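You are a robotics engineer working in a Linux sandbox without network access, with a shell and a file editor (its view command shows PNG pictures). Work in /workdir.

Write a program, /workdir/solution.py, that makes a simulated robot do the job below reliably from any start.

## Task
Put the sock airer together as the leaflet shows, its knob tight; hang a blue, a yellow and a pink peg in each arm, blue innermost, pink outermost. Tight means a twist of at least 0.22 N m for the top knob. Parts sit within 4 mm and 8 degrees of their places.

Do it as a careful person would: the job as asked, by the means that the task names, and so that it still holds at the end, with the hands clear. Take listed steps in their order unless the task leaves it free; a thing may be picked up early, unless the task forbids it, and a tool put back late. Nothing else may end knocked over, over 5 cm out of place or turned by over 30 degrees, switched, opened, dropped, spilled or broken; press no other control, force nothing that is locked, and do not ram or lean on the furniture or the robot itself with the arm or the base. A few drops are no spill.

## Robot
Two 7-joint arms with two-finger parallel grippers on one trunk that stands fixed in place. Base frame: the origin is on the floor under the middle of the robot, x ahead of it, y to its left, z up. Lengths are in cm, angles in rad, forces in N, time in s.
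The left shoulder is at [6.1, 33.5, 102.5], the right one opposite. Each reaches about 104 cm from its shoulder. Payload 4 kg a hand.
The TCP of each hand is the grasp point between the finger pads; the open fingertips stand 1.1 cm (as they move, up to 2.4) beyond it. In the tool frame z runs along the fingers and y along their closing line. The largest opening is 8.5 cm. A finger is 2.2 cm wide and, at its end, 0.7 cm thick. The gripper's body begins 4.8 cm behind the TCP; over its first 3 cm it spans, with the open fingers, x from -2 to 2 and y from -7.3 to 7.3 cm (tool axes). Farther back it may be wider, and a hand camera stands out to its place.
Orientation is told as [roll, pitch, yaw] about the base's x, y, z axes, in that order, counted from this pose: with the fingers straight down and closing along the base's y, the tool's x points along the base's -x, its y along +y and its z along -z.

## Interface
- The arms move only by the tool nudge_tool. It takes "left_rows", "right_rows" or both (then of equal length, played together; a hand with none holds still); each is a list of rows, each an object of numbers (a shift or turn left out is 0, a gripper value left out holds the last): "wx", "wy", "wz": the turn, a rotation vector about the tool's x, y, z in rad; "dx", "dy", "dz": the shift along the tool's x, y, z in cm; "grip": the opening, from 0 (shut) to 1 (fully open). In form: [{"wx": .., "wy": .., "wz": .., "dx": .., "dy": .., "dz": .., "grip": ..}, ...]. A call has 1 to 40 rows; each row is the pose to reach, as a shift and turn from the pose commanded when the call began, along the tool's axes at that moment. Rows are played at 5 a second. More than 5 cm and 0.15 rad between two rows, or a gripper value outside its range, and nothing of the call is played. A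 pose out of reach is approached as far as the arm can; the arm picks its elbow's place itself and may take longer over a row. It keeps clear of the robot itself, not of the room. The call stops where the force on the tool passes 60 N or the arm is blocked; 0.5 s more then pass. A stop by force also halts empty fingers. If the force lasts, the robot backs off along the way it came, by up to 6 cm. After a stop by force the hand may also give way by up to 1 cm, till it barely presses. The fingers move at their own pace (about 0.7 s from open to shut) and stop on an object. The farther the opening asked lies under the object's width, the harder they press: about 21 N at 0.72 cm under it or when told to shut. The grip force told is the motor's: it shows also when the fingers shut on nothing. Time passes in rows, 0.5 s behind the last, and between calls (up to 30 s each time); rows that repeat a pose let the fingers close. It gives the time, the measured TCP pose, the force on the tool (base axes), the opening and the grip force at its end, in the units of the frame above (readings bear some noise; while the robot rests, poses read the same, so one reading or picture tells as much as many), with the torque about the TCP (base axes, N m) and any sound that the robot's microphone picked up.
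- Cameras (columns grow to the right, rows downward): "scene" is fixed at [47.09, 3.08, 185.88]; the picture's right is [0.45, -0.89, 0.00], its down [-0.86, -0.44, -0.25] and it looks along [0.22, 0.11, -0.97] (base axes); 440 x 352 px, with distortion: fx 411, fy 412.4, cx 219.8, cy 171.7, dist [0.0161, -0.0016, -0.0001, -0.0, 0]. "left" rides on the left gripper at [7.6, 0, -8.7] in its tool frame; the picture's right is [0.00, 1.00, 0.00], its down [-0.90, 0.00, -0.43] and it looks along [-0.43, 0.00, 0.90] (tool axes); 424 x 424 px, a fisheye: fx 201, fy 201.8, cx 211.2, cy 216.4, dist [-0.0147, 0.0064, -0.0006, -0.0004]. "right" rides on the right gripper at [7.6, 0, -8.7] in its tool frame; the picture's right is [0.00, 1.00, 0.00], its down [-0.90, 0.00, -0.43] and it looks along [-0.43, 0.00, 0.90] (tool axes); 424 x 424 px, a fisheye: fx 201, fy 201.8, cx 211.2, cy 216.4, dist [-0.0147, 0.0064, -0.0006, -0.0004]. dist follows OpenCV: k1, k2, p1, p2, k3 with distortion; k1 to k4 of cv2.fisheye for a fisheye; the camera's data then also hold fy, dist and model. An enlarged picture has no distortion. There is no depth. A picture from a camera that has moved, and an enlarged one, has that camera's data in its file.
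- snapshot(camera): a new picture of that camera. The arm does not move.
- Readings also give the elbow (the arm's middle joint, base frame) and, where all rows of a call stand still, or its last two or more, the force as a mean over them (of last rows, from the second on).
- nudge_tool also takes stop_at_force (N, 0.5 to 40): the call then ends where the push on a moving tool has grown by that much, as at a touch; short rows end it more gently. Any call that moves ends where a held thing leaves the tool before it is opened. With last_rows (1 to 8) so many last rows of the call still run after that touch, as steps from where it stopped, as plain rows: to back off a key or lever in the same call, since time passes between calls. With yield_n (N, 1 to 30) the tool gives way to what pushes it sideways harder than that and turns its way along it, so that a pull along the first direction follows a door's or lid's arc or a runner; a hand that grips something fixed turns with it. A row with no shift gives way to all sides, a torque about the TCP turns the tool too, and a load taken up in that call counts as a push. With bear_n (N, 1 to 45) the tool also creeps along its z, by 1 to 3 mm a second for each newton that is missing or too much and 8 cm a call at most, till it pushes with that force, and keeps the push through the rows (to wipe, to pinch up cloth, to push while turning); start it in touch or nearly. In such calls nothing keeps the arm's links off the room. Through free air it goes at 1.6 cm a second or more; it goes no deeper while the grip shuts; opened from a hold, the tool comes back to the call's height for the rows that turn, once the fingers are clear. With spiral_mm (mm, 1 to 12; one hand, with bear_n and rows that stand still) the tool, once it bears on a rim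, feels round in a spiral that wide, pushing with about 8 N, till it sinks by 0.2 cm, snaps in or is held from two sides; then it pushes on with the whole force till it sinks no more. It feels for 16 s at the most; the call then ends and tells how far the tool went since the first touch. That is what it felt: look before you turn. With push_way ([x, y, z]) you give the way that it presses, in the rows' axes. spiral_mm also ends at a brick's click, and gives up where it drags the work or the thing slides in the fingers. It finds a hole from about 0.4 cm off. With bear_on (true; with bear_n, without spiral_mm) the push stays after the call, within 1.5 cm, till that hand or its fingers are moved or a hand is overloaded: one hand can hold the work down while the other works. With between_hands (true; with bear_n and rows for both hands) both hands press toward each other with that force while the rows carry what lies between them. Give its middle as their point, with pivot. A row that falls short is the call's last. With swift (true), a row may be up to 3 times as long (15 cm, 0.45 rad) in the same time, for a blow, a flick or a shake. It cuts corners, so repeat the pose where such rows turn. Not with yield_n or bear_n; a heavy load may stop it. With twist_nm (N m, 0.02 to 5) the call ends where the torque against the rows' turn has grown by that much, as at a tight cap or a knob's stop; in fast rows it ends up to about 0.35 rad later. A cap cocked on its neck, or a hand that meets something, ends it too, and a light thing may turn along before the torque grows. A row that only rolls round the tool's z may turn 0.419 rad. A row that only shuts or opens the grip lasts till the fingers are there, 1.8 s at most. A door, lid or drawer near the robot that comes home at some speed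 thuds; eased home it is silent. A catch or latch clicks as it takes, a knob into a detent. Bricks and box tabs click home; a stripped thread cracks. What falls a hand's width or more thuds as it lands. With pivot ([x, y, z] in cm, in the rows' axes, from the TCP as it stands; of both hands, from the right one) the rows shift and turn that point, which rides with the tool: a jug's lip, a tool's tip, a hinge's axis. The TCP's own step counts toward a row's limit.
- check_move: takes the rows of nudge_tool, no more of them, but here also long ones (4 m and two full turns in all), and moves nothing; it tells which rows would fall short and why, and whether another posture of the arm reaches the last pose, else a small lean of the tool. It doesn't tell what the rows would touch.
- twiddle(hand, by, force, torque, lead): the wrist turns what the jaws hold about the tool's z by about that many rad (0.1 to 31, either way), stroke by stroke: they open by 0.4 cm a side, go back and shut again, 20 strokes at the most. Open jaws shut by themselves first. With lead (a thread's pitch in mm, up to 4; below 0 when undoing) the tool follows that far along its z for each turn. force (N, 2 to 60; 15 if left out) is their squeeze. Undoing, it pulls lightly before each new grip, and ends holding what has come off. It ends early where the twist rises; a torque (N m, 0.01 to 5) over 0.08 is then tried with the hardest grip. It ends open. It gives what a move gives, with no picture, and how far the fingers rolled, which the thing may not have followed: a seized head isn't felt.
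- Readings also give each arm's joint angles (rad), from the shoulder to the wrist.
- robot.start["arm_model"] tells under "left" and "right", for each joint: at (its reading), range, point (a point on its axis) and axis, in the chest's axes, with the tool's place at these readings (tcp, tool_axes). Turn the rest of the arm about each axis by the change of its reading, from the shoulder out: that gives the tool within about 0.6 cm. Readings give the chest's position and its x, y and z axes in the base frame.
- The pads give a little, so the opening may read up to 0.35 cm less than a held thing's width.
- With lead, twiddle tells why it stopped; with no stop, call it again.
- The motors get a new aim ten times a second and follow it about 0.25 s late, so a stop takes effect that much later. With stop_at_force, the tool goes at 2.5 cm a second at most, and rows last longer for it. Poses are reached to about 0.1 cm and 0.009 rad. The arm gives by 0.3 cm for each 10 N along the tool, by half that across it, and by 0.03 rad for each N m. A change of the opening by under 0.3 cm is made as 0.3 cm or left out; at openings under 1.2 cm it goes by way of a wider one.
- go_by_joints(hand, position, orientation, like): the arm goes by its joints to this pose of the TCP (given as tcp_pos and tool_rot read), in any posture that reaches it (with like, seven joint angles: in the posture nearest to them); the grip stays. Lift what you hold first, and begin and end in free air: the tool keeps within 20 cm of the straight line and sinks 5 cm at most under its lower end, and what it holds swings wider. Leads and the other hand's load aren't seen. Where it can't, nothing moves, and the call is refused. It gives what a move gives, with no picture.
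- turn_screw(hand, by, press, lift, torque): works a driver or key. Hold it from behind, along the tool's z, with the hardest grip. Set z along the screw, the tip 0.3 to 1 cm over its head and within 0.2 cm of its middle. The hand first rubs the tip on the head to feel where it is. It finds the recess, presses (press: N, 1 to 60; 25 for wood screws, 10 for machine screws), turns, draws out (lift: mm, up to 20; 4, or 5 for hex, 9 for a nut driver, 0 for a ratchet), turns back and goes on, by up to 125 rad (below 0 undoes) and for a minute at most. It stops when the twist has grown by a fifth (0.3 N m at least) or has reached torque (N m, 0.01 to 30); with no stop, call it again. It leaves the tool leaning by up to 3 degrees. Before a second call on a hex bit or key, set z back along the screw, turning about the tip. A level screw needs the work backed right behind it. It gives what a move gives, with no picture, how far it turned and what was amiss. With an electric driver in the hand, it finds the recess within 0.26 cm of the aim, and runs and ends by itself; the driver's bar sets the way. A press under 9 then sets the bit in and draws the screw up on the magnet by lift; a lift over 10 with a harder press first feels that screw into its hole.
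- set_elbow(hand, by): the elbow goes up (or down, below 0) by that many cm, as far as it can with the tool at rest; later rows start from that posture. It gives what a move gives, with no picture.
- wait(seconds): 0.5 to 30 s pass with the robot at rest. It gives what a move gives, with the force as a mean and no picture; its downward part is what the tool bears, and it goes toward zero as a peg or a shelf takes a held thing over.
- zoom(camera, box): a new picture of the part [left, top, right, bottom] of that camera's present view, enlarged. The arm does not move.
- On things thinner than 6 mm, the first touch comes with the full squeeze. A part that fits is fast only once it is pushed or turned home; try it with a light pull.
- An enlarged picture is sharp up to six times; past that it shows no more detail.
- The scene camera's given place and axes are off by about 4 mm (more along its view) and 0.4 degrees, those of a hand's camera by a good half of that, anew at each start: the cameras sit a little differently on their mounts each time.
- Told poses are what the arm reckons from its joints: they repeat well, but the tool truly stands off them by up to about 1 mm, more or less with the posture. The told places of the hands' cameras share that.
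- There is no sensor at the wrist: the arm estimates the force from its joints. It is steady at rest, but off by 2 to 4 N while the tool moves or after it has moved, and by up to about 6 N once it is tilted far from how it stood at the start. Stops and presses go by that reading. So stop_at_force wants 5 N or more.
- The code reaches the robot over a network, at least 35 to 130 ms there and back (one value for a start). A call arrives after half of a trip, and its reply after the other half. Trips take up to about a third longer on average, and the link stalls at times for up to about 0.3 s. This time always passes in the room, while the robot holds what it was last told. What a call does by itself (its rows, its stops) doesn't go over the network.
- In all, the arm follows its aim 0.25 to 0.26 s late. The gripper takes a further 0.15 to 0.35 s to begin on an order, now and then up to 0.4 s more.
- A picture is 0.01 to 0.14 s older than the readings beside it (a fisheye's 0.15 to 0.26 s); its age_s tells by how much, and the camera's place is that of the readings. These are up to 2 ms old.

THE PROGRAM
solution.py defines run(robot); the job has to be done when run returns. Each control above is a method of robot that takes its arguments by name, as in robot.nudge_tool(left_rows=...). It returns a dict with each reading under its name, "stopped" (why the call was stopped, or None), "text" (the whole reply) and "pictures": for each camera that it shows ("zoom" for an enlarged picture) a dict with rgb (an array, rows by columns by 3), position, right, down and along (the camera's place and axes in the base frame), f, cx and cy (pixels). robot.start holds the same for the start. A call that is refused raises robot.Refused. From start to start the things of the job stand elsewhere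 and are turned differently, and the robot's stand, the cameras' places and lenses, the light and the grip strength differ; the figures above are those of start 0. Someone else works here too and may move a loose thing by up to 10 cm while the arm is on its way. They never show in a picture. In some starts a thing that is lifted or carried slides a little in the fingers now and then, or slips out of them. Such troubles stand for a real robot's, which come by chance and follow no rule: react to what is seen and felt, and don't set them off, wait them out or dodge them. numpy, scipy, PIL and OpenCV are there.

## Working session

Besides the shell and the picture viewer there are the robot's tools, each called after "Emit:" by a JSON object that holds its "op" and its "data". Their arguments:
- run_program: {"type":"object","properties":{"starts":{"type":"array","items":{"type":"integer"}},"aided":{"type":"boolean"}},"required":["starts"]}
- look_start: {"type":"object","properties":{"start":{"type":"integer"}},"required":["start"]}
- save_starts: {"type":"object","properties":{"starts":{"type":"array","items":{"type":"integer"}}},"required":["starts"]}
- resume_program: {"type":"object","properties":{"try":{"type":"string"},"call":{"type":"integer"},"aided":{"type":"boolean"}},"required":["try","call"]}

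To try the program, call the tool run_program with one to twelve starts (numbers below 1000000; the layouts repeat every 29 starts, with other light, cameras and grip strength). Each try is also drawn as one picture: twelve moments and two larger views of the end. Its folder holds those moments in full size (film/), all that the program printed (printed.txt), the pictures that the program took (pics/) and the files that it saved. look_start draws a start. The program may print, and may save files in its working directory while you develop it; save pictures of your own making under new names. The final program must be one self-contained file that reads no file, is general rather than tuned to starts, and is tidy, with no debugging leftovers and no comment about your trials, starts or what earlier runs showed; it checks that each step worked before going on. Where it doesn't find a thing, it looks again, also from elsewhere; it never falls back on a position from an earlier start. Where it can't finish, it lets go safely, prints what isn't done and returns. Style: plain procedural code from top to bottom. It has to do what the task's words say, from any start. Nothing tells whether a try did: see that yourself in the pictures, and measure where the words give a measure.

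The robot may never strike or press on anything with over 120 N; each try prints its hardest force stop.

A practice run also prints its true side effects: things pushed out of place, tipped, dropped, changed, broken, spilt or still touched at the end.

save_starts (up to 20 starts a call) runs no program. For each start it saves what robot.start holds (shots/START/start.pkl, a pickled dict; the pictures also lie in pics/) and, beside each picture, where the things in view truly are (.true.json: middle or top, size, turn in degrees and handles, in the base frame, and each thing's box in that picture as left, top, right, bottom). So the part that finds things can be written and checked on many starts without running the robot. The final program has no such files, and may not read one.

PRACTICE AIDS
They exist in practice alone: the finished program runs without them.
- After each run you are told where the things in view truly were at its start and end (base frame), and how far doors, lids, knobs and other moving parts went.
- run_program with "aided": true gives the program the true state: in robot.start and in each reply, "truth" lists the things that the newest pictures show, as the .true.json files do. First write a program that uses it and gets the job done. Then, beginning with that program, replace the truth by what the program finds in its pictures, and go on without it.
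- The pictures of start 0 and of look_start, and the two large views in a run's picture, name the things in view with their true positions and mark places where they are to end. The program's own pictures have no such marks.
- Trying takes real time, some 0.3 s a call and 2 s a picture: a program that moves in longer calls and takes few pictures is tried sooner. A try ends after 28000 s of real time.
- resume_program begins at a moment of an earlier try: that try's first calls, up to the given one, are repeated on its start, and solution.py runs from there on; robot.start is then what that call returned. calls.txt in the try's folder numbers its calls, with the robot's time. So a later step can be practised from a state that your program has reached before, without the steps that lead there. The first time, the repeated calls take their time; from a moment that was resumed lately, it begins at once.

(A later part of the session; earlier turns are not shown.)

```bash
cd /workdir; cat src/50_plan.py src/60_move.py
```

```text
# ---------------------------------------------------------------- choosing grasps

FINGER_ROOM = 0.9
HOVER = pose((0, 0, -6))
HANDOVER_COST, PUT_DOWN_COST = 4.0, 25.0
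# How many like positions a part has in its seat, and how far above the seat it first meets its host.
SYMMETRY = {"foot": 1, "post": 4, "hub": 4, "arm": 1, "knob": 12, "peg": 2}
ENTRY = {"foot": 0.0, "post": 3.0, "hub": 4.4, "arm": 2.0, "knob": 1.4, "peg": 4.6}


def fan(site, closing, inward, width, depths, most_lean, cost=0.0, room=FINGER_ROOM):
    """Grasps that lean about the closing line; the fingers pass the site by depth in the inward direction."""
    grasps = []
    for lean, depth, side in itertools.product(np.arange(-most_lean, most_lean + 1, 15) * DEG, depths, (1, -1)):
        along = turn(lean * closing) @ inward
        tip = site + inward * (depth - 0.45 - 0.65 * abs(np.sin(lean))) + 0.45 * along
        rotation = np.c_[side * np.cross(closing, along), side * closing, along]
        grasps.append((pose(tip - fingertip(width) * along, rotation), width, width + room, cost))
    return grasps


def skewed(site, closing, inward, width, depth, most_lean, skews):
    """Fans that are rolled or yawed off the faces by pairs of angles; the part turns to fit as the fingers shut."""
    fans = []
    for (roll, yaw), side in itertools.product(skews, (1, -1)):
        skew = turn(side * roll * np.cross(closing, inward)) @ turn(side * yaw * inward)
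        fans.append(fan(site, skew @ closing, skew @ inward, width, [depth], most_lean,
                        1.5 + 4 * (roll + abs(yaw)), 1.1 + roll + 2 * abs(yaw)))
    return fans


def grasp_list(kind):
    sideways = [(X, Y), (X, -Y), (Y, X), (Y, -X)]
    if kind == "foot":
        fans = [fan(3.7 * Z, closing, -Z, 3.2, [1.2], 45) for closing in (X, Y)]
    elif kind == "post":
        fans = [fan(12.5 * Z, closing, -Z, 1.6, [1.3], 30) for closing in (X, Y)]
        fans += [fan(z * Z, *way, 1.6, [0.65, 1.3], 60) for way in sideways for z in (3, 7.5, 11.5)]
        for way, z in itertools.product(sideways, (2, 11.5)):
            fans += skewed(z * Z, *way, 1.6, 0.4, 45, [(0.3, 0), (0, 0.3), (0, 0.6), (0.3, 0.6), (0.3, -0.6)])
    elif kind == "hub":
        fans = [fan(aside * np.cross(closing, Z), closing, inward, 5.6, [0.2, 0.8], 60, abs(aside))
                for closing in (X, Y) for inward in (Z, -Z) for aside in (-1.6, 0, 1.6)]
        fans += [fan(0 * Z, *way, 5.6, [-0.8], 30, 1.0) for way in sideways]
        for closing, inward in itertools.product((X, Y), (Z, -Z)):
            fans += skewed(0 * Z, closing, inward, 5.6, 0.3, 60, [(0.15, 0), (0, 0.3), (0.15, 0.4), (0.15, -0.4)])
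    elif kind == "knob":
        fans = [fan(0.8 * Z, turn(Z * angle * DEG) @ X, inward, 4.05, [0.55], 75)
                for angle in range(15, 180, 30) for inward in (Z, -Z)]
        fans += [fan(1.1 * Z, Z, turn(Z * angle * DEG) @ X, 2.2, [0.7], 0, 1.0) for angle in range(0, 360, 15)]
    elif kind == "peg":
        fans = [fan(-0.7 * Z, Y, -Z, 1.4, [0.45], 60), fan(-0.7 * Z, X, -Z, 2.0, [0.15, 0.45], 60, 0.5)]
        for closing, inward in sideways:
            fans.append(fan(-0.6 * Z, closing, inward, closing @ (2.0, 1.4, 0), [0.5], 60, 0.7))
            shank = closing @ (1.4, 0.9, 0)
            fans.append(fan(-4.4 * Z, closing, inward, shank, [0.35, 0.6], 60, 0.5))
            fans.append(fan(-3 * Z, Z, inward, 6.0, [0.35], 60, 2.0, 1.2))
            fans += skewed(-3 * Z, Z, inward, 6.0, 0.3, 67.5, [(0, 0.2), (0, 0.45)])
            fans += skewed(-5.3 * Z, closing, inward, shank, 0.3, 67.5, [(0.2, 0), (0, 0.25), (0, 0.55)])
            fans += skewed(-2.7 * Z, closing, inward, shank, 0.2, 45, [(0.2, 0), (0.4, 0), (0, 0.35)])
    else:
        fans = [fan(x * X, Y, inward, 2.2, [0.25, 0.6, 1.1], 75)
                for x in (-5.2, -4.4, -3.4, 0, 3.4, 5.6) for inward in (Z, -Z)]
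        fans += [fan(x * X, Y, inward, 2.2, [0.2, 0.5], 30, 0.7, 0.5) for x in range(-6, 7) for inward in (Z, -Z)]
        fans += [fan(x * X, Z, inward, 0.8, [-0.2, 0.3, 0.9], 60) for x in (-3.9, 0, 3.4, 6) for inward in (Y, -Y)]
        fans += [fan(TENON * X - 1.5 * Z, *way, 1.0, [0.45], 45, 1.0) for way in sideways + [(X, Z), (Y, Z)]]
        for skew, x, side in itertools.product((-0.6, -0.3, 0.3, 0.6), (-5.8, -4.6, 0, 5.6), (1, -1)):
            _, across, up = turn(X * skew).T
            fans.append(fan(x * X, across, side * up, 2.2, [0.6], 30, 6 * abs(skew), 1.1))
            fans.append(fan(x * X, up, side * across, 0.8, [0.4], 30, 6 * abs(skew), 1.8))
            fans.append(fan(x * X, turn(Z * skew) @ Y, side * Z, 2.2, [0.25], 45, 8 * abs(skew), 1 + 3 * abs(skew)))
    return sum(fans, [])


def grasp_table(kind, grasps):
    """The grasps as arrays, with the hand's boxes in the part's frame and costs for holding and for seating."""
    poses, widths, openings, costs = map(np.array, zip(*grasps))
    solids = SHAPES[kind]["solids"]
    hands = np.array([placed(where, hand_solids(opening, width)) for where, width, opening, _ in grasps])
    pad = np.array([(x, 0, -z) for x in np.linspace(-0.95, 0.95, 8) for z in np.arange(0.05, 3, 0.1)])
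    points = np.array([apply(where, pad + fingertip(width) * Z) for where, width in zip(poses, widths)])
    local = np.einsum("bak,gpbk->gpba", solids[:, 6:].reshape(-1, 3, 3), points[:, :, None] - solids[:, :3])
    contact = 6.6 * (np.abs(local) < solids[:, 3:6]).all(3).any(2).mean(1)
    palm = gaps(hands[:, 8], solids, 1.0)
    holding = np.where(palm > 0.2, costs + (1.1 / (contact + 0.1)) ** 2, np.inf)

    lean = np.arccos(np.clip(-poses[:, 2, 2], -1, 1))
    spot = TENON * X * (kind == "arm")
    lever = length((points[:, 95] - spot)[:, :2])
    camera = (poses @ (7.6, 0, -8.7, 1))[:, :2] - spot[:2]
    # The camera should see the end that goes in; an arm's tenon shows from its own side only.
    blindness = np.clip(1 + camera[:, 0] / 6, 0, 1) * 2 if kind == "arm" else np.clip(1 - length(camera) / 7.5, 0, 1)
    seating = (lean / (55 * DEG)) ** 2 + (lever / 2.5) ** 2 + (1.8 if kind == "peg" else 1.2) * blindness
    by_the_shank = (kind == "peg") & (points[:, 95, 2] < -2)
    return {"poses": poses, "widths": widths, "openings": openings, "hands": hands, "holding": holding,
            "seating": np.where((lean < 80 * DEG) & ~by_the_shank, seating, np.inf)}


def obstacles(*subjects):
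    """The table, the leaflet behind the boards and all things but the subjects, as boxes."""
    leaflet = placed(bench_frame(), boxes((-34, 34, 37, 70, 0, 10), (-34, 34, 39, 70, 0, 45)))
    known = [thing for thing in things("loose", "fitted", "missing", "fixed") if thing not in subjects]
    return np.concatenate([TABLE_TOP, leaflet, solids_of(known)])


def bench_frame():
    """Midway between the two racks, with x along them and y away from the robot."""
    first, second = (thing["pose"] for thing in state["things"] if thing["kind"] == "board")
    return blend(first, second, 0.5)


def exposure(poses):
    """How likely a part that slips out of the fingers at these poses is to go over the table's edge."""
    places = apply(inverse(bench_frame()), poses[..., :3, 3])
    return np.clip(1 - (places[..., 1] + 6) / (4 + 0.5 * np.abs(places[..., 2])), 0, 1) ** 2


def crowding(hands, solids):
    """A cost for how near each of several sets of the hand's boxes comes to the solids."""
    margins = np.array([0, 0, 0.1, 0.15] * 2 + [0.5] * 6)
    room = gaps(hands.reshape(-1, 15), solids, 1.3).reshape(-1, len(margins)) - margins
    costs = (0.7 * np.exp(-np.maximum(room, 0) / 0.09) + 0.2 * np.maximum(0.8 - room, 0) + 8 * np.maximum(-room, 0))
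    return np.where(room.min(1, initial=1) > -0.45, costs.sum(1), np.inf)


def stance_costs(table, where, solids, base, rise):
    """For each hand and grasp, the cost of holding a part there, and of coming and going."""
    poses = where @ table["poses"]
    costs = np.array([base + strain(hand, poses) + 0.2 * strain(hand, shifted(poses, Z * rise))
                      + 0.1 * strain(hand, poses @ pose(-3 * Z)) for hand in HANDS])
    open_ones = np.isfinite(costs).any(0)
    costs[:, open_ones] += crowding(table["hands"][open_ones], placed(inverse(where), solids))
    return costs


def picking_costs(part, solids=None):
    table = state["grasps"][part["kind"]]
    lean = np.arccos(np.clip(-(part["pose"] @ table["poses"])[:, 2, 2], -1, 1))
    base = np.where(lean < 85 * DEG, table["holding"] + part["shunned"] + (lean / (70 * DEG)) ** 2, np.inf)
    return stance_costs(table, part["pose"], obstacles(part) if solids is None else solids, base, 3)


def like_poses(kind, where):
    return [where @ spin(2 * np.pi * k / SYMMETRY[kind]) for k in range(SYMMETRY[kind])]


def seating_costs(part, where, table):
    """For each like position in the seat, each hand and each grasp, the cost of putting the part in."""
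    return np.array([stance_costs(table, one, obstacles(part), table["seating"], ENTRY[part["kind"]] + 1.5)
                     for one in like_poses(part["kind"], where)])


def meeting_poses(kind):
    """Poses over the table in which a part might pass from hand to hand."""
    spots = apply(bench_frame(), [(x, 12, 0) for x in range(-36, 37, 12)])
    spots = sorted(spots, key=lambda spot: max(length(spot - SHOULDER[hand]) for hand in HANDS))[:3]
    turns = Rotation.random(250, random_state=0).as_matrix()
    return np.array([pose(spot + Z * height - rotation @ SHAPES[kind]["middle"], rotation)
                     for spot in spots for height in (20, 30) for rotation in turns])


def meeting_strain(hand, meetings, grasp):
    """The strain of holding the part at each meeting, with the wrist on its own side and well up."""
    poses = meetings @ grasp
    wrists = wrist_of(hand, poses) + SHOULDER[hand]
    aside = SIDE[hand] * np.cross(unit(meetings[:, :3, 3] * (1, 1, 0)), wrists)[:, 2]
    cost = strain(hand, poses) + 0.2 * strain(hand, poses @ HOVER) + 0.3 * (1 + poses[:, 2, 2]) ** 2
    return np.where((aside > 8) & (wrists[:, 2] > 88), cost + 0.01 * (meetings[:, 2, 3] - 90), np.inf)


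def best_handover(part, giver, table, before, after):
    """The cheapest way to pass a part on: its cost, the giver's and taker's grasps, and the meeting pose.

    before holds the costs so far for the giver's grasps in table, after those to come for the taker's.
    """
    taking, meetings, solids = state["grasps"][part["kind"]], meeting_poses(part["kind"]), obstacles(part)
    after = after + taking["holding"] + part["shunned"] + HANDOVER_COST
    takers = np.argsort(after)[:min(np.isfinite(after).sum(), 120)]
    strains = np.array([meeting_strain(OTHER[giver], meetings, grasp) for grasp in taking["poses"][takers]])
    best = np.inf, None, None, None
    for given in np.argsort(before):
        if before[given] + after.min() + 0.5 >= best[0]:
            break
        costs = before[given] + after[takers] + crowding(taking["hands"][takers], grown(table["hands"][given], 0.6))
        fitting = np.nonzero(costs < best[0])[0]
        costs = costs[fitting, None] + strains[fitting] + meeting_strain(giver, meetings, table["poses"][given])
        for row, meeting in zip(*np.unravel_index(np.argsort(costs, None)[:200], costs.shape)):
            if costs[row, meeting] >= best[0]:
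                break
            taken = takers[fitting[row]]
            if clearance(placed(meetings[meeting], np.r_[table["hands"][given], taking["hands"][taken]]), solids) > 3:
                best = costs[row, meeting], given, taken, meetings[meeting]
    return best


def passing_costs(part, giver, after):
    """For a spread of the giver's grasps, the rough cost of passing the part on and having it seated."""
    table = state["grasps"][part["kind"]]
    takers = np.argsort(after + table["holding"])[:25]
    costs = np.full(len(table["poses"]), np.inf)
    firm = np.nonzero(table["holding"] < 1.5)[0]
    for given in np.random.default_rng(0).permutation(firm)[:250]:
        nearness = crowding(table["hands"][takers], grown(table["hands"][given], 0.8))
        costs[given] = HANDOVER_COST + 1.5 + np.min((after + table["holding"])[takers] + nearness)
    return costs


def best_way(part, where, table, before):
    """How to get a part into its seat from grasps with these costs so far.

    It goes straight into one of its like positions, or to a meeting with the other hand, or else is put down first.
    """
    totals = before + seating_costs(part, where, table)
    position, side, grasp = np.unravel_index(totals.argmin(), totals.shape)
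    best = {"cost": totals.min(), "hand": HANDS[side], "grasp": grasp, "position": position, "meeting": None}
    if part["kind"] == "foot" or best["cost"] <= before.min() + HANDOVER_COST + 1.5:
        return best
    if best["cost"] > before.min() + PUT_DOWN_COST:
        side, grasp = np.unravel_index(before.argmin(), before.shape)
        best.update(cost=before.min() + PUT_DOWN_COST, hand=HANDS[side], grasp=grasp, position=None)
    after = seating_costs(part, where, state["grasps"][part["kind"]]).min(0)
    for passes, (side, hand) in itertools.product((1, 2), enumerate(HANDS)):
        if before[side].min() + passes * (HANDOVER_COST + 1) + after[(side + passes) % 2].min() < best["cost"]:
            onward = after[1 - side] if passes == 1 else passing_costs(part, OTHER[hand], after[side])
            cost, grasp, taken, meeting = best_handover(part, hand, table, before[side], onward)
            if cost < best["cost"]:
                best.update(cost=cost, hand=hand, grasp=grasp, position=None, meeting=meeting, taken=taken)
    return best


def cheapest_pairing(costs):
    """The least sum of costs[..., part, seat] that gives each part a seat, and the seats in that order."""
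    parts, seats = costs.shape[-2:]
    orders = np.array(list(itertools.permutations(range(seats), parts)))
    sums = costs[..., np.arange(parts), orders].sum(-1)
    return sums.min(-1), orders[sums.argmin(-1)]


def pair_costs(picking, seating):
    """The cost for each part and seat; where no one grasp serves both, that of a handover."""
    straight = (picking[:, None] + seating[..., None, :, :, :]).min((-1, -2))
    passed = picking.min((1, 2))[:, None] + seating.min((-1, -2))[..., None, :] + HANDOVER_COST + 2
    return np.minimum(np.minimum(straight, passed), 99)


def next_pair(parts, seats):
    """Shares like parts out among their seats, and gives the pair that gains least by waiting."""
    kind, homes = parts[0]["kind"], [seat_pose(seat) for seat in seats]
    seating = np.array([seating_costs(parts[0], home, state["grasps"][kind]).min(0) for home in homes])
    in_the_end = np.r_[obstacles(*parts), placed(homes, SHAPES[kind]["solids"])]
    now, later = (pair_costs(np.array([picking_costs(part, solids) for part in parts]), seating)
                  for solids in (None, in_the_end))
    order = cheapest_pairing(now)[1]
    first = (now - 0.8 * later)[np.arange(len(parts)), order].argmin()
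    return parts[first], seats[order[first]]


def building_site(foot):
    """A free place for the foot, well on the table, from which the hands reach the knob and all slots best."""
    table, solids = state["grasps"]["peg"], obstacles(foot)[1:]
    picking = np.array([picking_costs(peg) for peg in things("loose", "missing") if peg["colour"] == "pink"])
    upright = np.nonzero(np.isfinite(table["seating"]) & (table["widths"] == 1.4) & (table["holding"] < 0.7))[0]
    slots = np.array([like_poses("peg", spin(k * np.pi / 2) @ pose((13.2, 0, 20.1))) for k in range(4)])
    on_arms = np.array([[spin(k * np.pi / 2) @ facing((2.8, 0, 23), np.pi, lean * DEG) for lean in (-30, 0, 30)]
                        for k in range(4)])
    sites = [(-0.5, foot["pose"])]
    for x, y in itertools.product(range(-8, 9, 2), range(3, 16, 2)):
        spot = bench_frame() @ pose((x, y, TABLE - BOARD))
        path = steps(foot["pose"], pose(spot[:3, 3], foot["pose"][:3, :3]), 2)
        room = clearance(placed(path, SHAPES["foot"]["solids"]), solids)
        if room > 0.7:
            sites += [(0.5 / room, spot @ spin(yaw * DEG)) for yaw in range(0, 90, 15)]

    def cost(site):
        extra, where = site
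        aside = apply(inverse(bench_frame()), where[:3, 3])[0]
        poses = shifted((where @ slots)[:, :, None] @ table["poses"][upright], 6 * Z)
        seating = np.stack([strain(hand, poses).min(1) + table["seating"][upright] for hand in HANDS], 1)
        top = where[:3, 3] + 25 * Z
        turning = min(strain(hand, facing(top, heading_of(hand, top))) for hand in HANDS)
        pegging = cheapest_pairing(pair_costs(picking[..., upright], seating))[0]
        arming = np.min([strain(hand, where @ on_arms) for hand in HANDS], (0, 2), initial=6).sum()
        return extra + min(turning, 50) + 0.4 * pegging + 0.25 * arming + (aside / 6) ** 2 + 7 * exposure(poses).mean()

    return min(sites, key=cost)[1]


def seat_pose(seat):
    return seat["host"]["part"]["pose"] @ seat["offset"]


def list_seats():
    """The leaflet's steps: each seat names the part that it takes, and lies at an offset on an earlier one."""
    def seat(name, host, offset):
        height = host["height"] + offset[2, 3] if host else TABLE
        return {"name": name, "host": host, "offset": offset, "height": height, "part": None, "done": False}

    foot = seat("foot", None, None)
    post = seat("post", foot, pose(2.2 * Z))
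    hub = seat("hub", post, pose(14.6 * Z))
    arms = [seat("arm", hub, spin(k * np.pi / 2) @ pose((8, 0, 1.5))) for k in range(4)]
    pegs = [seat(f"{colour} peg", arm, pose((x, 0, 1.8))) for colour, x in SLOTS.items() for arm in arms]
    return [foot, post, hub, *arms, seat("knob", hub, pose(1.9 * Z)), *pegs]


# ---------------------------------------------------------------- moving about

HEIGHTS = (0, 82, 88, 94, 100, 106, 112)


def body_of(hand):
    """A gripper and its load as boxes in the tool's frame."""
    load = state["load"][hand]
    carried = placed(load["hold"], SHAPES[load["part"]["kind"]]["solids"]) if load else NO_BOXES
    return np.r_[hand_solids(reading(hand, "opening")), carried]


def cheapest_path(hand, paths, onward=0):
    """Of several paths, that which is short, easy on the arm, clear of everything and safe for a load, and its cost.

    onward tells for how many poses the tool will go on as high and as near the table's edge as it ends.
    """
    other = OTHER[hand]
    body, solids = body_of(hand), np.r_[obstacles(), limbs(other)[:2], placed(tool(other), body_of(other))]

    def costs(path):
        room = gaps(placed(path, body), solids, 2.5).reshape(len(path), -1).min(1)
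        risk = 0.3 * exposure(path) + 0.001 * (path[:, 2, 3] - TABLE) if state["load"][hand] else 0
        return 0.02 + 0.1 * (2.5 - room) ** 3 + 10 * (room < 0) + 0.02 * np.minimum(strain(hand, path), 100) + risk

    path, each = min(((path, costs(np.array(path))) for path in paths),
                     key=lambda pair: pair[1].sum() + onward * pair[1][-1])
    return path, each.sum()


def ways_out(hand, start, height, afar):
    """Paths that back off along the tool and rise to a height; a load that goes afar may first go aside, and sink."""
    offsets = [-back * start[:3, 2] for back in (0, 7, 14)]
    if afar:
        asides = (0, 20, -20) if start[2, 3] > height + 3 > TABLE else (0,)
        offsets += [bench_frame()[:3, :3] @ (aside, inward, 1.5) for aside in asides for inward in (5, 9, 14)]
    paths = []
    for offset in offsets:
        bend = drawn_in(hand, shifted(start, offset))
        top = drawn_in(hand, shifted(bend, Z * max(height - bend[2, 3], -30 * (length(offset) > 20))))
        paths.append([start] + steps(start, bend, 1) + steps(bend, top, 1))
    return paths


def route(hand, goal, heights):
    """The three legs, out, across and in, of the best way to a pose."""
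    start, best, least = state["aim"][hand], None, np.inf
    afar = bool(state["load"][hand]) and apart(start, goal)[0] > 15
    for height in heights:
        (up, first), (down, last) = (cheapest_path(hand, ways_out(hand, end, height, afar), 30 * afar)
                                     for end in (start, goal))
        if first + last < least:
            across, middle = cheapest_path(hand, [sweep(hand, up[-1], down[-1], way) for way in (False, True)])
            if first + middle + last < least:
                best, least = (up, across, down[::-1]), first + middle + last
    return best


def travel_by_joints(hand, goal):
    """Rises, swings over and comes down again; tells whether that worked."""
    up, _, down = route(hand, goal, HEIGHTS[-1:])
    follow(hand, thinned(up))
    across = tool(hand)[2, 3] > 100 and swing_over(hand, down[0])
    if not across and tool(hand)[2, 3] > 100 and swing_over(hand, shifted(rest_pose(hand, 45 * DEG), 6 * Z)):
        across = swing_over(hand, down[0])
    return across and follow(hand, down[:1] + thinned(down))


def travel_by_rows(hand, goal):
    up, across, down = route(hand, goal, HEIGHTS)
    rows = sum((thinned(leg) + leg[-1:] for leg in (up, across, down) if len(leg) > 3 or leg is across), [])
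    within_reach = np.isfinite(strain(hand, np.array(across)))
    return within_reach[within_reach[:15].argmax():].all() and follow(hand, rows)


def travel(hand, goal):
    """Takes the tool to a pose; an arm that is contorted, or can't follow the way there, goes by its joints."""
    ways = (travel_by_joints, travel_by_rows) if is_contorted(hand) else (travel_by_rows, travel_by_joints)
    if not any(way(hand, goal) for way in ways):
        raise Setback(f"the {hand} hand did not get where it was sent")
    slide(hand, goal)


def settle(hand, goal):
    """Goes a short way to a pose, and corrects the aim until the readings agree with it."""
    slide(hand, goal, 1.2)
    for _ in range(2):
        distance, angle = apart(goal, tool(hand))
        if distance > 0.03 or angle > 0.004:
            follow(hand, [state["aim"][hand] @ inverse(tool(hand)) @ goal] * 3)


def withdraw(hand, distance, step=1.1):
    """Takes a hand slowly up, or back along the tool, whichever keeps it clearer of the things round it."""
    start = state["aim"][hand]
    ends = [drawn_in(hand, shifted(start, distance * unit(share * Z - (1 - share) * start[:3, 2])))
            for share in (0, 0.5, 1)]
    glide(hand, cheapest_path(hand, [steps(start, end, step) for end in ends])[0])


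def park(hand, outward=85 * DEG):
    if apart(rest_pose(hand, outward), tool(hand))[0] > 2:
        travel(hand, rest_pose(hand, outward))


# ---------------------------------------------------------------- looking closely

IN_FINGERS = (0.2, 0.04, 0.2, 0.005, 0.1, 0.005)
SLIPPED = (0.8, 0.04, 0.8, 0.01, 0.1, 0.01)
OFFERED = (0.4, 0.3, 0.4, 0.05, 0.1, 0.05)
ROLLED = (0.1, 0.1, 0.1, 0.1, 0.01, 0.003)
BUILT = (0.5, 0.5, 0.06, 0.015, 0.015, 0.08)
IN_SEAT = (0.08, 0.08, 0.5, 0.02, 0.02, 0.08)


def close_up(hand, thing, wider=0.0):
    """A view by the hand's camera that just holds a thing, or is wider by an angle."""
    eye, solids = camera_pose(hand)[:3, 3], solids_of([thing])
    rays = unit(corners(grown(solids, 1.0)).reshape(-1, 3) - eye)
    outermost = rays[(rays @ rays.mean(0)).argmin()]
    centre = unit(outermost + rays[(rays @ outermost).argmin()])
    angle = max(0.9 * np.arccos((rays @ centre).min()), 3.8 / length(corners(solids) - eye).min())
    return look(hand, eye + centre, np.tan(min(angle + wider, 0.75)))


def overlook(hand, point, leeway=0.0):
    """Surveys the table round a point with a hand's camera."""
    park(OTHER[hand])
    travel(hand, viewpoint(hand, point - 9 * turn(Z * heading_of(hand, point)) @ X))
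    grip(hand, FULL_OPENING)
    survey(look(hand, point, 25, 16), leeway)


def align_by_fingers(hand, point):
    """Finds how the hand's camera sits on its mount, from the open fingers in front of the table."""
    park(OTHER[hand])
    grip(hand, FULL_OPENING)
    travel(hand, viewpoint(hand, point))
    balance(look(hand, point, 25, 8), 1.0)
    view = look(hand, apply(tool(hand), -Z), 6.3, 31.7)
    return align(view, SHAPES["fingers"], tool(hand), 0.7, (0.3, 0.3, 0.3, 0.005, 0.005, 0.005))


def measure_loose(hand, part):
    if find_again(part, close_up(hand, part)):
        return
    if part["standing"] or not find_again(part, close_up(hand, part, 0.2), True):
        part["status"] = "missing"
        raise Setback(f"the {part['name']} is not where it was")


def note_hold(part, match):
    if match.share > SEEN:
        holder = holder_of(part)
        part["pose"], state["load"][holder]["hold"] = match.pose, inverse(tool(holder)) @ match.pose


def measure_load(hand, part, may_swing=True):
    """Finds with a hand's camera how a part sits in the fingers; the more it has slid, the clearer that must be."""
    holder, model, before = holder_of(part), SHAPES[part["kind"]], part["pose"]
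    pads = tool(holder) @ pose((fingertip(state["load"][holder]["width"]) - 0.7) * Z)
    view = screened(close_up(hand, part), part)
    slack, layers = IN_FINGERS if hand == holder else OFFERED, layers_for(part, view)
    match = rated(model, fit(model, before, view, before, slack, pads, (6, 4, 2.5, 2)), view, layers)
    moved = locate(model, [before], view, layers, 0.7, slack, pads)
    if moved.share > match.share + 0.035 and moved.evidence > match.evidence + 0.3:
        match = moved
    if may_swing and match.share < CLEARLY_SEEN:
        view = screened(close_up(hand, part, 0.2), part)
        guesses = [turned_about(pads, Y * swing, before) for swing in np.linspace(-1.5, 1.5, 31)]
        swung = locate(model, guesses, view, tinted(view, part["colour"], 0.06), 2.0, SLIPPED, pads)
        old, new = (rated(model, one.pose, view, layers_for(part, view)) for one in (match, swung))
        if new.share > max(old.share, match.share) + 0.12 and new.evidence > old.evidence + 1:
            match = new
    note_hold(part, match)


def measure_tenon(hand, arm):
    """The pads leave an arm rolled as it lay; its tenon, where the camera sees it, tells by how much."""
    root = arm["pose"] @ pose(TENON * X)
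    if apply(inverse(root), camera_pose(hand)[:3, 3])[0] < -2.5:
        view = screened(look(hand, apply(root, -0.5 * Z), 5.0), arm)
        view.update(rgb=view["rgb"][100:300, 100:300].copy(), centre=view["centre"] - 100)
        guesses = [turned_about(root, X * roll, arm["pose"]) for roll in (0, -0.07, 0.07)]
        match = locate(SHAPES["arm"], guesses, view, tinted(view, "mint", 0.1), 0.2, ROLLED, root)
        if apart(match.pose, arm["pose"])[1] < 0.16:
            note_hold(arm, match)


def not_found(part):
    """A fitted part that isn't seen is a setback, and the third time in a row it counts as gone."""
    part["misses"] += 1
    if part["misses"] > 2:
        lose(part)
    raise Setback(f"the {part['name']} is not where it was put")


def host_shape(seat):
    """The shape that tells where a seat is, and the things that it is made of."""
    host = seat["host"]["part"]
    return (SHAPES["hub on post"], [host, host["host"]]) if host["kind"] == "hub" else (SHAPES[host["kind"]], [host])


def measure_host(hand, seat):
    """Measures the part that has the seat."""
    model, pieces = host_shape(seat)
    host, slender = pieces[0], pieces[0]["kind"] == "post"
    if slender:
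        measure_host(hand, seat["host"])
    yaw = np.arctan2(host["pose"][1, 0], host["pose"][0, 0])
    guess = pose([*host["pose"][:2, 3], seat["host"]["height"]], turn(Z * yaw))
    view = screened(close_up(hand, host), *pieces)
    match = locate(model, [guess], view, layers_for(host, view), 0.2 if slender else 1.0, BUILT, guess)
    if match.share < SEEN:
        not_found(host)
    host["misses"] = 0
    relocate(host, match.pose)


def height_in_seat(hand, part, seat):
    """How far a part that has been let go stands above its place; infinite where it isn't seen there."""
    measure_host(hand, seat["host"] if part["kind"] == "hub" else seat)
    kind, home = part["kind"], seat_pose(seat)
    view = screened(close_up(hand, part), part)
    yaws = np.arange(0, 60, 15) * DEG if kind == "knob" else [0]
    guesses = [home @ pose(rise * Z) @ spin(yaw) for rise in np.arange(0, ENTRY[kind], 0.5) for yaw in yaws]
    match = locate(SHAPES[kind], guesses, view, layers_for(part, view), 0.4, IN_SEAT, home)
    return max(apply(inverse(home), match.pose[:3, 3])[2], 0) if match.share > SEEN else np.inf
```

```bash
cd /workdir; cat src/40_survey.py src/12_parts.py
```

```text
# ---------------------------------------------------------------- finding the things

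# The ways in which each kind of thing can lie, as turns from upright.
RESTS = {"board": [0 * X], "foot": [0 * X], "post": [angle * DEG * X for angle in (90, 80, 100, 0)],
         "hub": [0 * X, 90 * DEG * X], "arm": [k * 45 * DEG * X for k in range(8)], "knob": [0 * X, 90 * DEG * X],
         "peg": [90 * DEG * X, 90 * DEG * Y, 0 * X]}
FLAT = (10, 10, 0.01, 0.001, 0.001, 0.5)
TUMBLED = (10, 10, 1.0, 0.3, 0.3, 0.5)
UNROLLED = (1, 1, 1, 0.002, 0.2, 0.2)
STANDING = (1, 1, 0.03, 0.01, 0.01, 0.05)
SEEN, CLEARLY_SEEN = 0.38, 0.55
TABLE_TOP = boxes((-100, 200, -200, 200, TABLE - 50, TABLE))


def things(*statuses, kind=None):
    return [thing for thing in state["things"] if thing["status"] in statuses and kind in (None, thing["kind"])]


def add_thing(kind, colour, where=np.eye(4), status="missing"):
    name = f"{colour} peg" if kind == "peg" else kind
    state["things"].append({"number": len(state["things"]), "name": name, "kind": kind, "colour": colour,
                            "pose": where, "status": status, "standing": kind in ("peg", "post"),
                            "host": None, "shunned": 0.0, "misses": 0})


def layers_for(thing, view):
    """The view tinted for a thing; the post, and whatever is held, take on the colours round them."""
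    if thing["kind"] == "peg":
        return tinted(view, thing["colour"], 0.08 if thing["status"] == "held" else 0.02)
    if thing["kind"] == "post" or thing["status"] == "held":
        return tinted(view, "any")
    return tinted(view, thing["colour"], {"knob": 0.2, "arm": 0.08}.get(thing["kind"], 0.02))


def solids_of(group, key="solids"):
    return np.concatenate([NO_BOXES] + [placed(thing["pose"], SHAPES[thing["kind"]][key]) for thing in group])


def limbs(hand):
    """Boxes round one of the robot's arms and its gripper."""
    joints = [SHOULDER[hand], reading(hand, "elbow"), SHOULDER[hand] + wrist_of(hand, tool(hand))]
    links = [placed(pose(a, turn(turn_onto(Z, unit(b - a)))), boxes((-5, 5, -5, 5, -5, length(b - a) + 5)))
             for a, b in zip(joints, joints[1:])]
    return np.concatenate(links + [placed(tool(hand), hand_solids(reading(hand, "opening")))])


def present_but(*subjects):
    return [thing for thing in things("loose", "fitted", "held") if thing not in subjects]


def screened(view, *subjects):
    """The view, knowing of all that may hide the subjects in it."""
    robot = [placed(tool(hand), finger_screens(reading(hand, "opening"))) if hand == view["camera"] else limbs(hand)
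             for hand in HANDS]
    view["blockers"] = np.concatenate([TABLE_TOP, solids_of(present_but(*subjects), "core")] + robot)
    return view


def blank_view(eye, blockers):
    """A view without a picture, wide enough for anything, to tell what an eye would see."""
    return {"pose": eye, "f": 1.0, "centre": np.full(2, 50.0), "rgb": np.zeros((100, 100)), "blockers": blockers}


def in_sight(thing, view):
    """The share of a thing's edges that nothing hides in the view."""
    shown, total = (len(visible_edges(SHAPES[thing["kind"]], thing["pose"], one)[0])
                    for one in (screened(view, thing), blank_view(view["pose"], NO_BOXES)))
    return shown / max(total, 1)


def lowest(kind, where):
    return corners(placed(where, SHAPES[kind]["solids"]))[..., 2].min()


def laid(kind, where, view, ground):
    """The pose, shifted along the line of sight until the thing's lowest point is at that height."""
    sight = apply(where, SHAPES[kind]["middle"]) - view["pose"][:3, 3]
    return shifted(where, sight * (ground - lowest(kind, where)) / sight[2])


def supported(kind, where, view):
    """The poses near this one, along the line of sight, in which the thing lies on top of something."""
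    tops = corners(view["blockers"])[..., 2].max(1).round(2)
    poses = {top: laid(kind, where, view, top + 0.04) for top in set(tops) if abs(top - lowest(kind, where)) < 4}
    return [one for top, one in poses.items()
            if clearance(placed(one, SHAPES[kind]["solids"]), view["blockers"][tops == top]) < 0.1] or [where]


def levelled(kind, where):
    """The pose, turned about the thing's middle until it lies on a face; an arm is only rolled, a peg's tip sinks."""
    up = unit(where[2, :3] * (kind != "arm", 1, 1))
    face = np.sign(up) * (np.arange(3) == np.abs(up).argmax())
    middle = pose(SHAPES[kind]["middle"])
    return where @ middle @ pose(rotation=turn(turn_onto(face + 0.065 * Z * (kind == "peg"), up))) @ inverse(middle)


def turned_right(match, view, layers):
    """Of the four ways in which an arm's bar fills one place, that which the view and its supports bear out."""
    halves = [np.r_[boxes((-6.8, 0, -1.1, 1.1, -0.4, 0.4)), SHAPES["arm"]["solids"][1:]],
              boxes((-1.2, 6.8, -1.1, 1.1, -0.4, 0.4))]
    doubt = 0.01 * apart(view["pose"], match.pose)[0]

    def merit(way):
        offs = [abs(clearance(placed(way.pose, half), view["blockers"])) for half in halves]
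        return way.evidence - sum(max(off - doubt, 0) / doubt for off in offs)

    flips = [pose(rotation=turn(np.pi * axis)) for axis in (0 * X, X, Y, Z)]
    return max((rated(SHAPES["arm"], match.pose @ flip, view, layers) for flip in flips), key=merit)


def grounded(kind, match, view):
    """The match, shifted a little along the line of sight until the thing rests on what is under it."""
    sight = match.pose[:3, 3] - view["pose"][:3, 3]
    poses = [shifted(match.pose, share * sight) for share in np.linspace(0.016, -0.016, 25)]
    free = gaps(placed(poses, SHAPES[kind]["solids"]), view["blockers"], 1).reshape(25, -1).min(1) > 0.02
    return match if free[0] or not free.any() else match._replace(pose=poses[free.argmax()])


def locate_resting(kind, guesses, view, layers, span):
    """Like locate, for a part that lies flat unless the view clearly tells otherwise."""
    model = SHAPES[kind]
    free = locate(model, guesses, view, layers, span, TUMBLED)
    if kind == "arm":
        free = turned_right(free, view, layers)
        flat = grounded(kind, locate(model, [levelled(kind, free.pose)], view, layers, 0.2, UNROLLED, free.pose), view)
    else:
        flat = locate(model, supported(kind, levelled(kind, free.pose), view), view, layers, 0.3, FLAT)
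    sunk = lowest(kind, free.pose) < TABLE - 0.15 - 0.01 * apart(view["pose"], free.pose)[0]
    return flat if sunk or flat.evidence > 0.94 * free.evidence - 0.4 else grounded(kind, free, view)


def locate_lying(kind, guesses, view, layers, span):
    """Like locate, for any loose thing. A board's two ribs look alike, and so do a knob's sides but for its hole."""
    if kind == "board":
        rough = locate(SHAPES[kind], guesses, view, layers, span, FLAT).pose
        guesses, span = [rough @ pose(x * X) for x in (0, -7.1, 7.1)], 1.5
    if kind in ("board", "foot"):
        return locate(SHAPES[kind], guesses, view, layers, span, FLAT)
    match = locate_resting(kind, guesses, view, layers, span)
    if kind != "knob" or abs(match.pose[2, 2]) < 0.7:
        return match
    flipped = locate_resting(kind, [match.pose @ pose(2.2 * Z, turn(np.pi * X))], view, layers, 1.0)
    inverted, upright = sorted([match, flipped], key=lambda one: one.pose[2, 2])
    hole, face = (sample(view["rgb"], project(view, apply(inverted.pose, circle(radius, 0, 12)))[None]).mean(-1)
                  for radius in (0.25, 0.95))
    return inverted if hole.mean() < 0.8 * face.min() else upright


def lying_near(kind, point, view, layers, span):
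    """The best match for a thing that shows near a point and lies in any way, be it on top of the airer."""
    model, arms = SHAPES[kind], solids_of(things("fitted", kind="arm"))
    grounds = [TABLE if kind in ("board", "foot") else BOARD]
    if clearance(placed(laid(kind, pose(point - model["middle"]), view, ARMS_TOP), model["solids"]), arms) < 3:
        grounds.append(ARMS_TOP)
    yaws = np.linspace(0, 2 * np.pi, int(7 * model["radius"]), endpoint=False)
    matches = []
    for ground, rests in itertools.product(grounds, [RESTS[kind]] if kind == "arm" else zip(RESTS[kind])):
        rotations = [turn(Z * yaw) @ turn(rest) for rest in rests for yaw in yaws]
        guesses = [laid(kind, pose(point - one @ model["middle"], one), view, ground) for one in rotations]
        matches.append(locate_lying(kind, guesses, view, layers, span))
    return max(matches, key=lambda match: match.evidence)


def find_again(thing, view, thorough=False):
    """Measures a loose thing near its last place; tells whether it is there."""
    kind, layers, view = thing["kind"], layers_for(thing, view), screened(view, thing)
    middle = apply(thing["pose"], SHAPES[kind]["middle"])
    if thing["standing"]:
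        match = locate(SHAPES[kind], [thing["pose"]], view, layers, 1.5, STANDING)
    else:
        turns = {"arm": RESTS["arm"], "peg": [0 * Z, 90 * DEG * Z]}.get(kind, [0 * Z])
        match = locate_lying(kind, [thing["pose"] @ pose(rotation=turn(one)) for one in turns], view, layers, 1.5)
        if thorough and kind not in ("board", "foot") and (kind != "arm" or match.share < 0.6):
            other = lying_near(kind, middle, view, layers, 2.5)
            match = other if other.evidence > 1.1 * match.evidence + 0.5 else match
    moved = length(apply(match.pose, SHAPES[kind]["middle"]) - middle) > 0.7
    found = match.share > (CLEARLY_SEEN if moved else SEEN)
    if found:
        thing["pose"] = match.pose
    return found


def blot(view, layers, solids):
    """Takes the colour out of the view where the solids are."""
    mask = np.ones(layers.shape[:2], np.uint8)
    for outline in project(view, corners(solids)):
        cv2.fillConvexPoly(mask, cv2.convexHull(np.clip(outline, -9999, 9999).astype(np.int32)), 0)
    layers[..., 3] *= mask


def patches(layers):
    return cv2.morphologyEx((layers[..., 3] > 0.5).astype(np.uint8), cv2.MORPH_OPEN, np.ones((5, 5), np.uint8))


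def clutter(view, colour, leeway):
    """Where the view shows what had that colour from the start, without being one of the parts."""
    first = state["first view"]
    layers = tinted(first, colour, leeway)
    blot(first, layers, first["parts"])
    square = rectangle(5, 5, TABLE, *view["point"][:2])
    warp = cv2.getPerspectiveTransform(*(project(one, square).astype(np.float32) for one in (first, view)))
    return cv2.warpPerspective(cv2.dilate(patches(layers), np.ones((9, 9), np.uint8)), warp, view["rgb"].shape[1::-1])


def blobs(view, mask, kind):
    """Where on the table patches of colour lie that could be a thing of that kind."""
    eye = view["pose"]
    area = {"board": 600, "foot": 170, "hub": 24, "arm": 18, "knob": 12, "peg": 5, "post": 20}[kind]
    found = []
    for contour in cv2.findContours(mask, cv2.RETR_LIST, cv2.CHAIN_APPROX_SIMPLE)[0]:
        centre, sides, _ = cv2.minAreaRect(contour)
        ray = eye[:3, :3] @ np.r_[(centre - view["centre"]) / view["f"], 1]
        point = eye[:3, 3] + ray * (BOARD + 1 - eye[2, 3]) / min(ray[2], -0.05)
        scale = pixel_scale(view, point)
        if 0.3 < cv2.contourArea(contour) / scale ** 2 / area < 12 and (kind == "board" or on_table(point)):
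            found.append((point, np.clip(abs(max(sides) / scale / 2 - SHAPES[kind]["radius"]) + 1.5, 2, 12)))
    return found


def on_table(point):
    places = [apply(inverse(board["pose"]), point) for board in things("loose", kind="board")]
    return any(abs(x) < 36 and -12 < y < 42 for x, y, _ in places)


def seek(group, view, leeway):
    """Looks all over the view for missing things that are alike."""
    kind, colour = group[0]["kind"], group[0]["colour"]
    layers = tinted(view, colour, leeway)
    blot(view, layers, grown(solids_of(t for t in things("loose", "fitted") if t["colour"] == colour), 0.35))
    fresh = 1 - clutter(view, colour, leeway) if "first view" in state else 1
    for thing in group:
        best = Match(0, SEEN, None)
        for point, span in blobs(view, fresh * patches(layers), kind):
            best = max(best, lying_near(kind, point, screened(view), layers, span), key=lambda match: match.share)
            if best.share > 0.62:
                break
        if best.pose is None:
            return
        thing.update(pose=best.pose, status="loose", standing=False)
        blot(view, layers, grown(solids_of([thing]), 0.35))


def seek_standing(group, view):
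    """Looks for pegs in the racks, or for the post in its stand."""
    kind, layers = group[0]["kind"], layers_for(group[0], view)
    places = [board["pose"] @ place for board in things("loose", kind="board") for place in HOLDERS[kind]]
    matches = [locate(SHAPES[kind], [place], screened(view), layers, 0.7, STANDING) for place in places
               if all(apart(place, thing["pose"])[0] > 2 for thing in things("loose", kind=kind))]
    for thing, match in zip(sorted(group, key=lambda one: not one["standing"]), sorted(matches, key=lambda one: -one.share)):
        if match.share > (SEEN if thing["standing"] else CLEARLY_SEEN):
            thing.update(pose=match.pose, status="loose", standing=True)


def relocate(thing, where):
    """Notes a new pose of a thing; what is fitted on it goes along."""
    for guest in things("fitted"):
        if guest["host"] is thing:
            relocate(guest, where @ inverse(thing["pose"]) @ guest["pose"])
    thing["pose"] = where


def lose(thing):
    """Notes that a thing is gone, with all that was fitted on it."""
    for guest in things("fitted"):
        if guest["host"] is thing:
            lose(guest)
    for seat in state["seats"]:
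        if seat["part"] is thing:
            seat.update(part=None, done=False)
    thing.update(status="missing", host=None, pose=np.eye(4), standing=False, shunned=0.0, misses=0)


def find_airer(view):
    """Measures what is built so far as one body, wherever it may have been pushed."""
    built = things("fitted")
    foot = built[0]["pose"]
    model = joined([(SHAPES[thing["kind"]], inverse(foot) @ thing["pose"]) for thing in built])
    layers = np.maximum(tinted(view, "white"), tinted(view, "mint"))
    for span, yaws in ((1.5, [0]), (12, np.arange(-45, 45, 4) * DEG)):
        match = locate(model, [foot @ spin(yaw) for yaw in yaws], screened(view, *built), layers, span, FLAT)
        if match.share > SEEN:
            relocate(built[0], match.pose)
            return


def missing(name):
    return [thing for thing in things("missing") if thing["name"] == name]


def survey(view, leeway=0.0):
    """Measures anew the things that the view shows well, and seeks the missing ones in it."""
    if things("fitted") and in_sight(things("fitted")[0], view) > 0.3:
        find_airer(view)
    for thing in things("loose"):
        shown = in_sight(thing, view)
        if shown > 0.4 and not find_again(thing, view, True) and shown > 0.6:
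            thing["status"] = "missing"
    for name in dict.fromkeys(thing["name"] for thing in things("missing")):
        if missing(name)[0]["kind"] in HOLDERS:
            seek_standing(missing(name), view)
        if missing(name):
            seek(missing(name), view, leeway)


def balance(view, share):
    """Sets the camera's colours so that the table's wood, the brighter half of the view's middle, has its true hue."""
    middle = slice(*(int(len(view["rgb"]) * (1 + side * share) / 2) for side in (-1, 1)))
    values = chroma(view["rgb"][middle, middle]).reshape(-1, 3)
    green, blue, _ = np.median(values[values[:, 2] >= np.median(values[:, 2])], 0) - (-0.16, -0.43, 0)
    gains = np.exp([green, 0, green - blue]).astype(np.float32)
    state["gains"][view["camera"]] *= gains
    view["rgb"] *= gains


def align(view, model, where, span, slack):
    """Corrects the camera's place by how far a model whose pose is known seems to be off."""
    eye = camera_pose(view["camera"])
    match = locate(model, [where], view, tinted(view, "any"), span, slack, eye)
    if match.share > SEEN:
        state["correction"][view["camera"]] @= inverse(eye) @ where @ inverse(match.pose) @ eye
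        view["pose"] = where @ inverse(match.pose) @ view["pose"]
    return match.share > SEEN


def list_things():
    state["things"] = []
    for kind, colour, count in (("board", "brown", 2), ("foot", "white", 1), ("post", "white", 1),
                                ("hub", "white", 1), *(("peg", colour, 4) for colour in SLOTS),
                                ("arm", "mint", 4), ("knob", "dark", 1)):
        for _ in range(count):
            add_thing(kind, colour)


def shape(edges, solids, inset=0.05):
    """A part's edges, the boxes that it fills, and slightly smaller ones that block the view."""
    edges = np.concatenate(edges)
    middle = (edges[:, :3].min(0) + edges[:, :3].max(0)) / 2
    return {"edges": edges, "solids": solids, "core": grown(solids, -inset), "middle": middle,
            "radius": length(edges[:, :3] - middle).max()}


def foot_shape():
    disc = loft([circle(7.0, 0.5, 60), circle(7.0, 1.3, 60)], 0.5, ribs=False)
    edges = [disc, block(1.59, 1.59, 2.2, 5.2, skip=(0,)), rim(rectangle(0.83, 0.83, 5.2), Z)]
    plates = [placed(spin(angle), boxes((-7, 7, -2.9, 2.9, 0, 1.8))) for angle in np.arange(4) * np.pi / 4]
    result = shape(edges, np.concatenate([boxes((-1.6, 1.6, -1.6, 1.6, 0, 5.2))] + plates))
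    result["core"][1:, 3:5] *= 0.8
    return result


def post_shape():
    body = loft([rectangle(0.62, 0.62, 0), rectangle(0.8, 0.8, 0.3), rectangle(0.8, 0.8, 13.5)])
    spigot = loft([rectangle(0.5, 0.5, 13.5), rectangle(0.5, 0.5, 15.3), rectangle(0.39, 0.39, 15.7)], skip=(0,))
    stud = loft([rectangle(0.001, 0.001, 15.8), rectangle(0.001, 0.001, 17.7)], 0.38, skip=(0, 1))
    crown = loft([circle(0.38, 17, 12), circle(0.38, 17.8, 12), circle(0.3, 17.9, 12)], ribs=False, skip=(0,))
    solids = boxes((-0.8, 0.8, -0.8, 0.8, 0.2, 13.5), (-0.5, 0.5, -0.5, 0.5, 13, 15.3),
                   (-0.32, 0.32, -0.32, 0.32, 15, 17.9))
    return shape([body, rim(rectangle(0.5, 0.5, 13.5), Z), spigot, stud, crown], solids)


def hub_shape():
    holes = [(0.51, 0, 0), (0.53, 1.9, 0), (0.53, -1.9, 0), (0.53, 0, 1.9), (0.53, 0, -1.9)]
    rims = [rim(rectangle(half, half, 1.1 * side, x, y), side * Z) for half, x, y in holes for side in (1, -1)]
    return shape([block(2.8, 2.8, -1.1, 1.1)] + rims, boxes((-2.8, 2.8, -2.8, 2.8, -1.1, 1.1)))


def arm_shape():
    rims = [rim(rectangle(0.75, 0.5, 0.4 * side, x), side * Z) for x in SLOTS.values() for side in (1, -1)]
    rings = [rectangle(half, half, z, TENON) for half, z in ((0.4, -2.4), (0.51, -2.15), (0.51, -0.4))]
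    solids = boxes((-6.8, 6.8, -1.1, 1.1, -0.4, 0.4), (TENON - 0.5, TENON + 0.5, -0.5, 0.5, -2.3, 0))
    return shape([block(6.8, 1.1, -0.4, 0.4, 0.08), loft(rings, skip=(2,))] + rims, solids)


def knob_shape():
    base = loft([circle(2.0, z, 48, 0.09) for z in (0, 1)], ribs=False, skip=(1,))
    top = loft([circle(1.9, z, 48, 0.09) for z in (0, 1.5)], 0.1, ribs=False, skip=(0,))
    flanks = loft([circle(1.85, z, 48, 0.09) for z in (0, 1.45)], 0.15, skip=(0, 1))
    plates = [placed(spin(angle), boxes((-1.05, 1.05, -1.9, 1.9, 0, 1.6))) for angle in np.arange(3) * np.pi / 3]
    return shape([base, top, flanks, rim(circle(0.5, 0, 12), -Z)], np.concatenate(plates + [boxes((-1, 1, -1, 1, 0, 2.2))]), 0.2)


def peg_shape():
    shank = loft([rectangle(0.54, 0.45, -6), rectangle(0.7, 0.45, -5.05), rectangle(0.7, 0.45, -1.4)], skip=(1, 2))
    solids = boxes((-1, 1, -0.7, 0.7, -1.4, 0), (-0.65, 0.65, -0.45, 0.45, -6, 0))
    return shape([block(1, 0.7, -1.4, 0, 0.22), shank], solids, 0.12)


def blocks_shape(*spans):
    edges = [block((x1 - x0) / 2, (y1 - y0) / 2, z0, z1, 0, (x0 + x1) / 2, (y0 + y1) / 2)
             for x0, x1, y0, y1, z0, z1 in spans]
    return shape(edges, boxes(*spans))


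def fingers_shape():
    """The outline of the open gripper as its camera sees it."""
    lines = np.array([[(-1.1, 4.285, -2.6), (-1.1, 4.285, 0.5)], [(1.1, 4.95, -2.6), (1.1, 4.95, 0.5)],
                      [(1.03, 4.4, 0.85), (1.03, 5.01, 0.85)], [(-0.6, 4.285, 1.1), (0.6, 4.285, 1.1)],
                      [(0.886, 0.8, -4.8), (0.886, 1.5, -4.8)], [(-1.7, 4.73, -2.55), (-1.7, 3.33, -4.1)]])
    return shape([edge(a, b, X, -X, 0) for a, b in np.r_[lines, lines * (1, -1, 1)]], NO_BOXES)


def joined(pieces):
    """One shape from pairs of a shape and its pose."""
    edges = [np.c_[apply(where, model["edges"][:, :3]),
                   (model["edges"][:, 3:12].reshape(-1, 3, 3) @ where[:3, :3].T).reshape(-1, 9),
                   model["edges"][:, 12]] for model, where in pieces]
    return shape(edges, np.concatenate([placed(where, model["core"]) for model, where in pieces]), 0)


SLOTS = {"blue": -1.8, "yellow": 1.7, "pink": 5.2}
TENON = -6.1
SHAPES = {"foot": foot_shape(), "post": post_shape(), "hub": hub_shape(), "arm": arm_shape(),
          "knob": knob_shape(), "peg": peg_shape(), "fingers": fingers_shape(),
          "stand": blocks_shape((-1.8, 1.8, -1.8, 1.8, 0, 1.7)),
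          "board": blocks_shape((-13, 13, -3.7, 29.2, -0.9, 0), (-12.25, 12.25, -1.5, 1.5, 0, 1.95),
                                (-6.85, -5.95, 5.25, 15.15, 0, 2.4), (0.25, 1.15, 5.25, 15.15, 0, 2.4))}
SHAPES["hub on post"] = joined([(SHAPES["hub"], np.eye(4)), (SHAPES["post"], pose(-14.6 * Z))])
HOLDERS = {"peg": [pose((4.2 * k - 10.5, 0, 6)) for k in range(6)], "post": [pose((5, 22.7, 0))]}


def fingertip(opening):
    """How far the fingertips stand beyond the tool's point."""
    return 1.1 + 0.93 * (np.sqrt(5.71 ** 2 - (opening / 2 - 0.49) ** 2) - 4.30)


def hand_solids(opening, closed=None):
    """The gripper as boxes in the tool's frame; with closed, all that it sweeps as it comes and shuts that far."""
    closed, back = (opening, 0) if closed is None else (closed, 6)
    inner, outer, tip = closed / 2, opening / 2, fingertip(closed)
    finger = boxes((-0.8, 0.8, inner, outer + 0.7, tip - 1, tip),
                   (-1.1, 1.1, inner, outer + 0.7, tip - 3.8, tip - 0.3),
                   (-0.75, 0.75, inner, outer + 1.35, tip - 4.8, tip - 0.75),
                   (-1.9, 1.9, inner, outer + 3.05, tip - 7.5, tip - 4.3))
    body = boxes((-2, 2, -6.6, 6.6, -9.5 - back, -4.8), (-3.8, 3.8, -4.3, 4.3, -15, -6.5),
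                 (-4.7, 4.7, -4.7, 4.7, -35, -15), (-5.7, -3, -2, 2, -11 - back, -6.3),
                 (6.7, 10.1, -1.4, 1.4, -12 - back, -8.3), (3, 8.5, -4.6, 4.6, -19 - back, -12))
    return np.concatenate([finger, placed(spin(np.pi), finger), body])


def finger_screens(opening):
    """What the gripper hides from its own camera."""
    inner, tip = opening / 2, fingertip(opening)
    finger = boxes((-1.15, 1.15, inner + 0.1, inner + 0.8, tip - 4, tip + 0.05),
                   (-0.8, 0.8, inner + 0.1, inner + 1.4, tip - 4.8, tip - 0.6),
                   (-1.9, 1.9, inner + 0.1, inner + 3.05, tip - 7.5, tip - 4.6))
    return np.concatenate([finger, placed(spin(np.pi), finger), boxes((-2, 2, -6.6, 6.6, -9.5, -5.35))])
```

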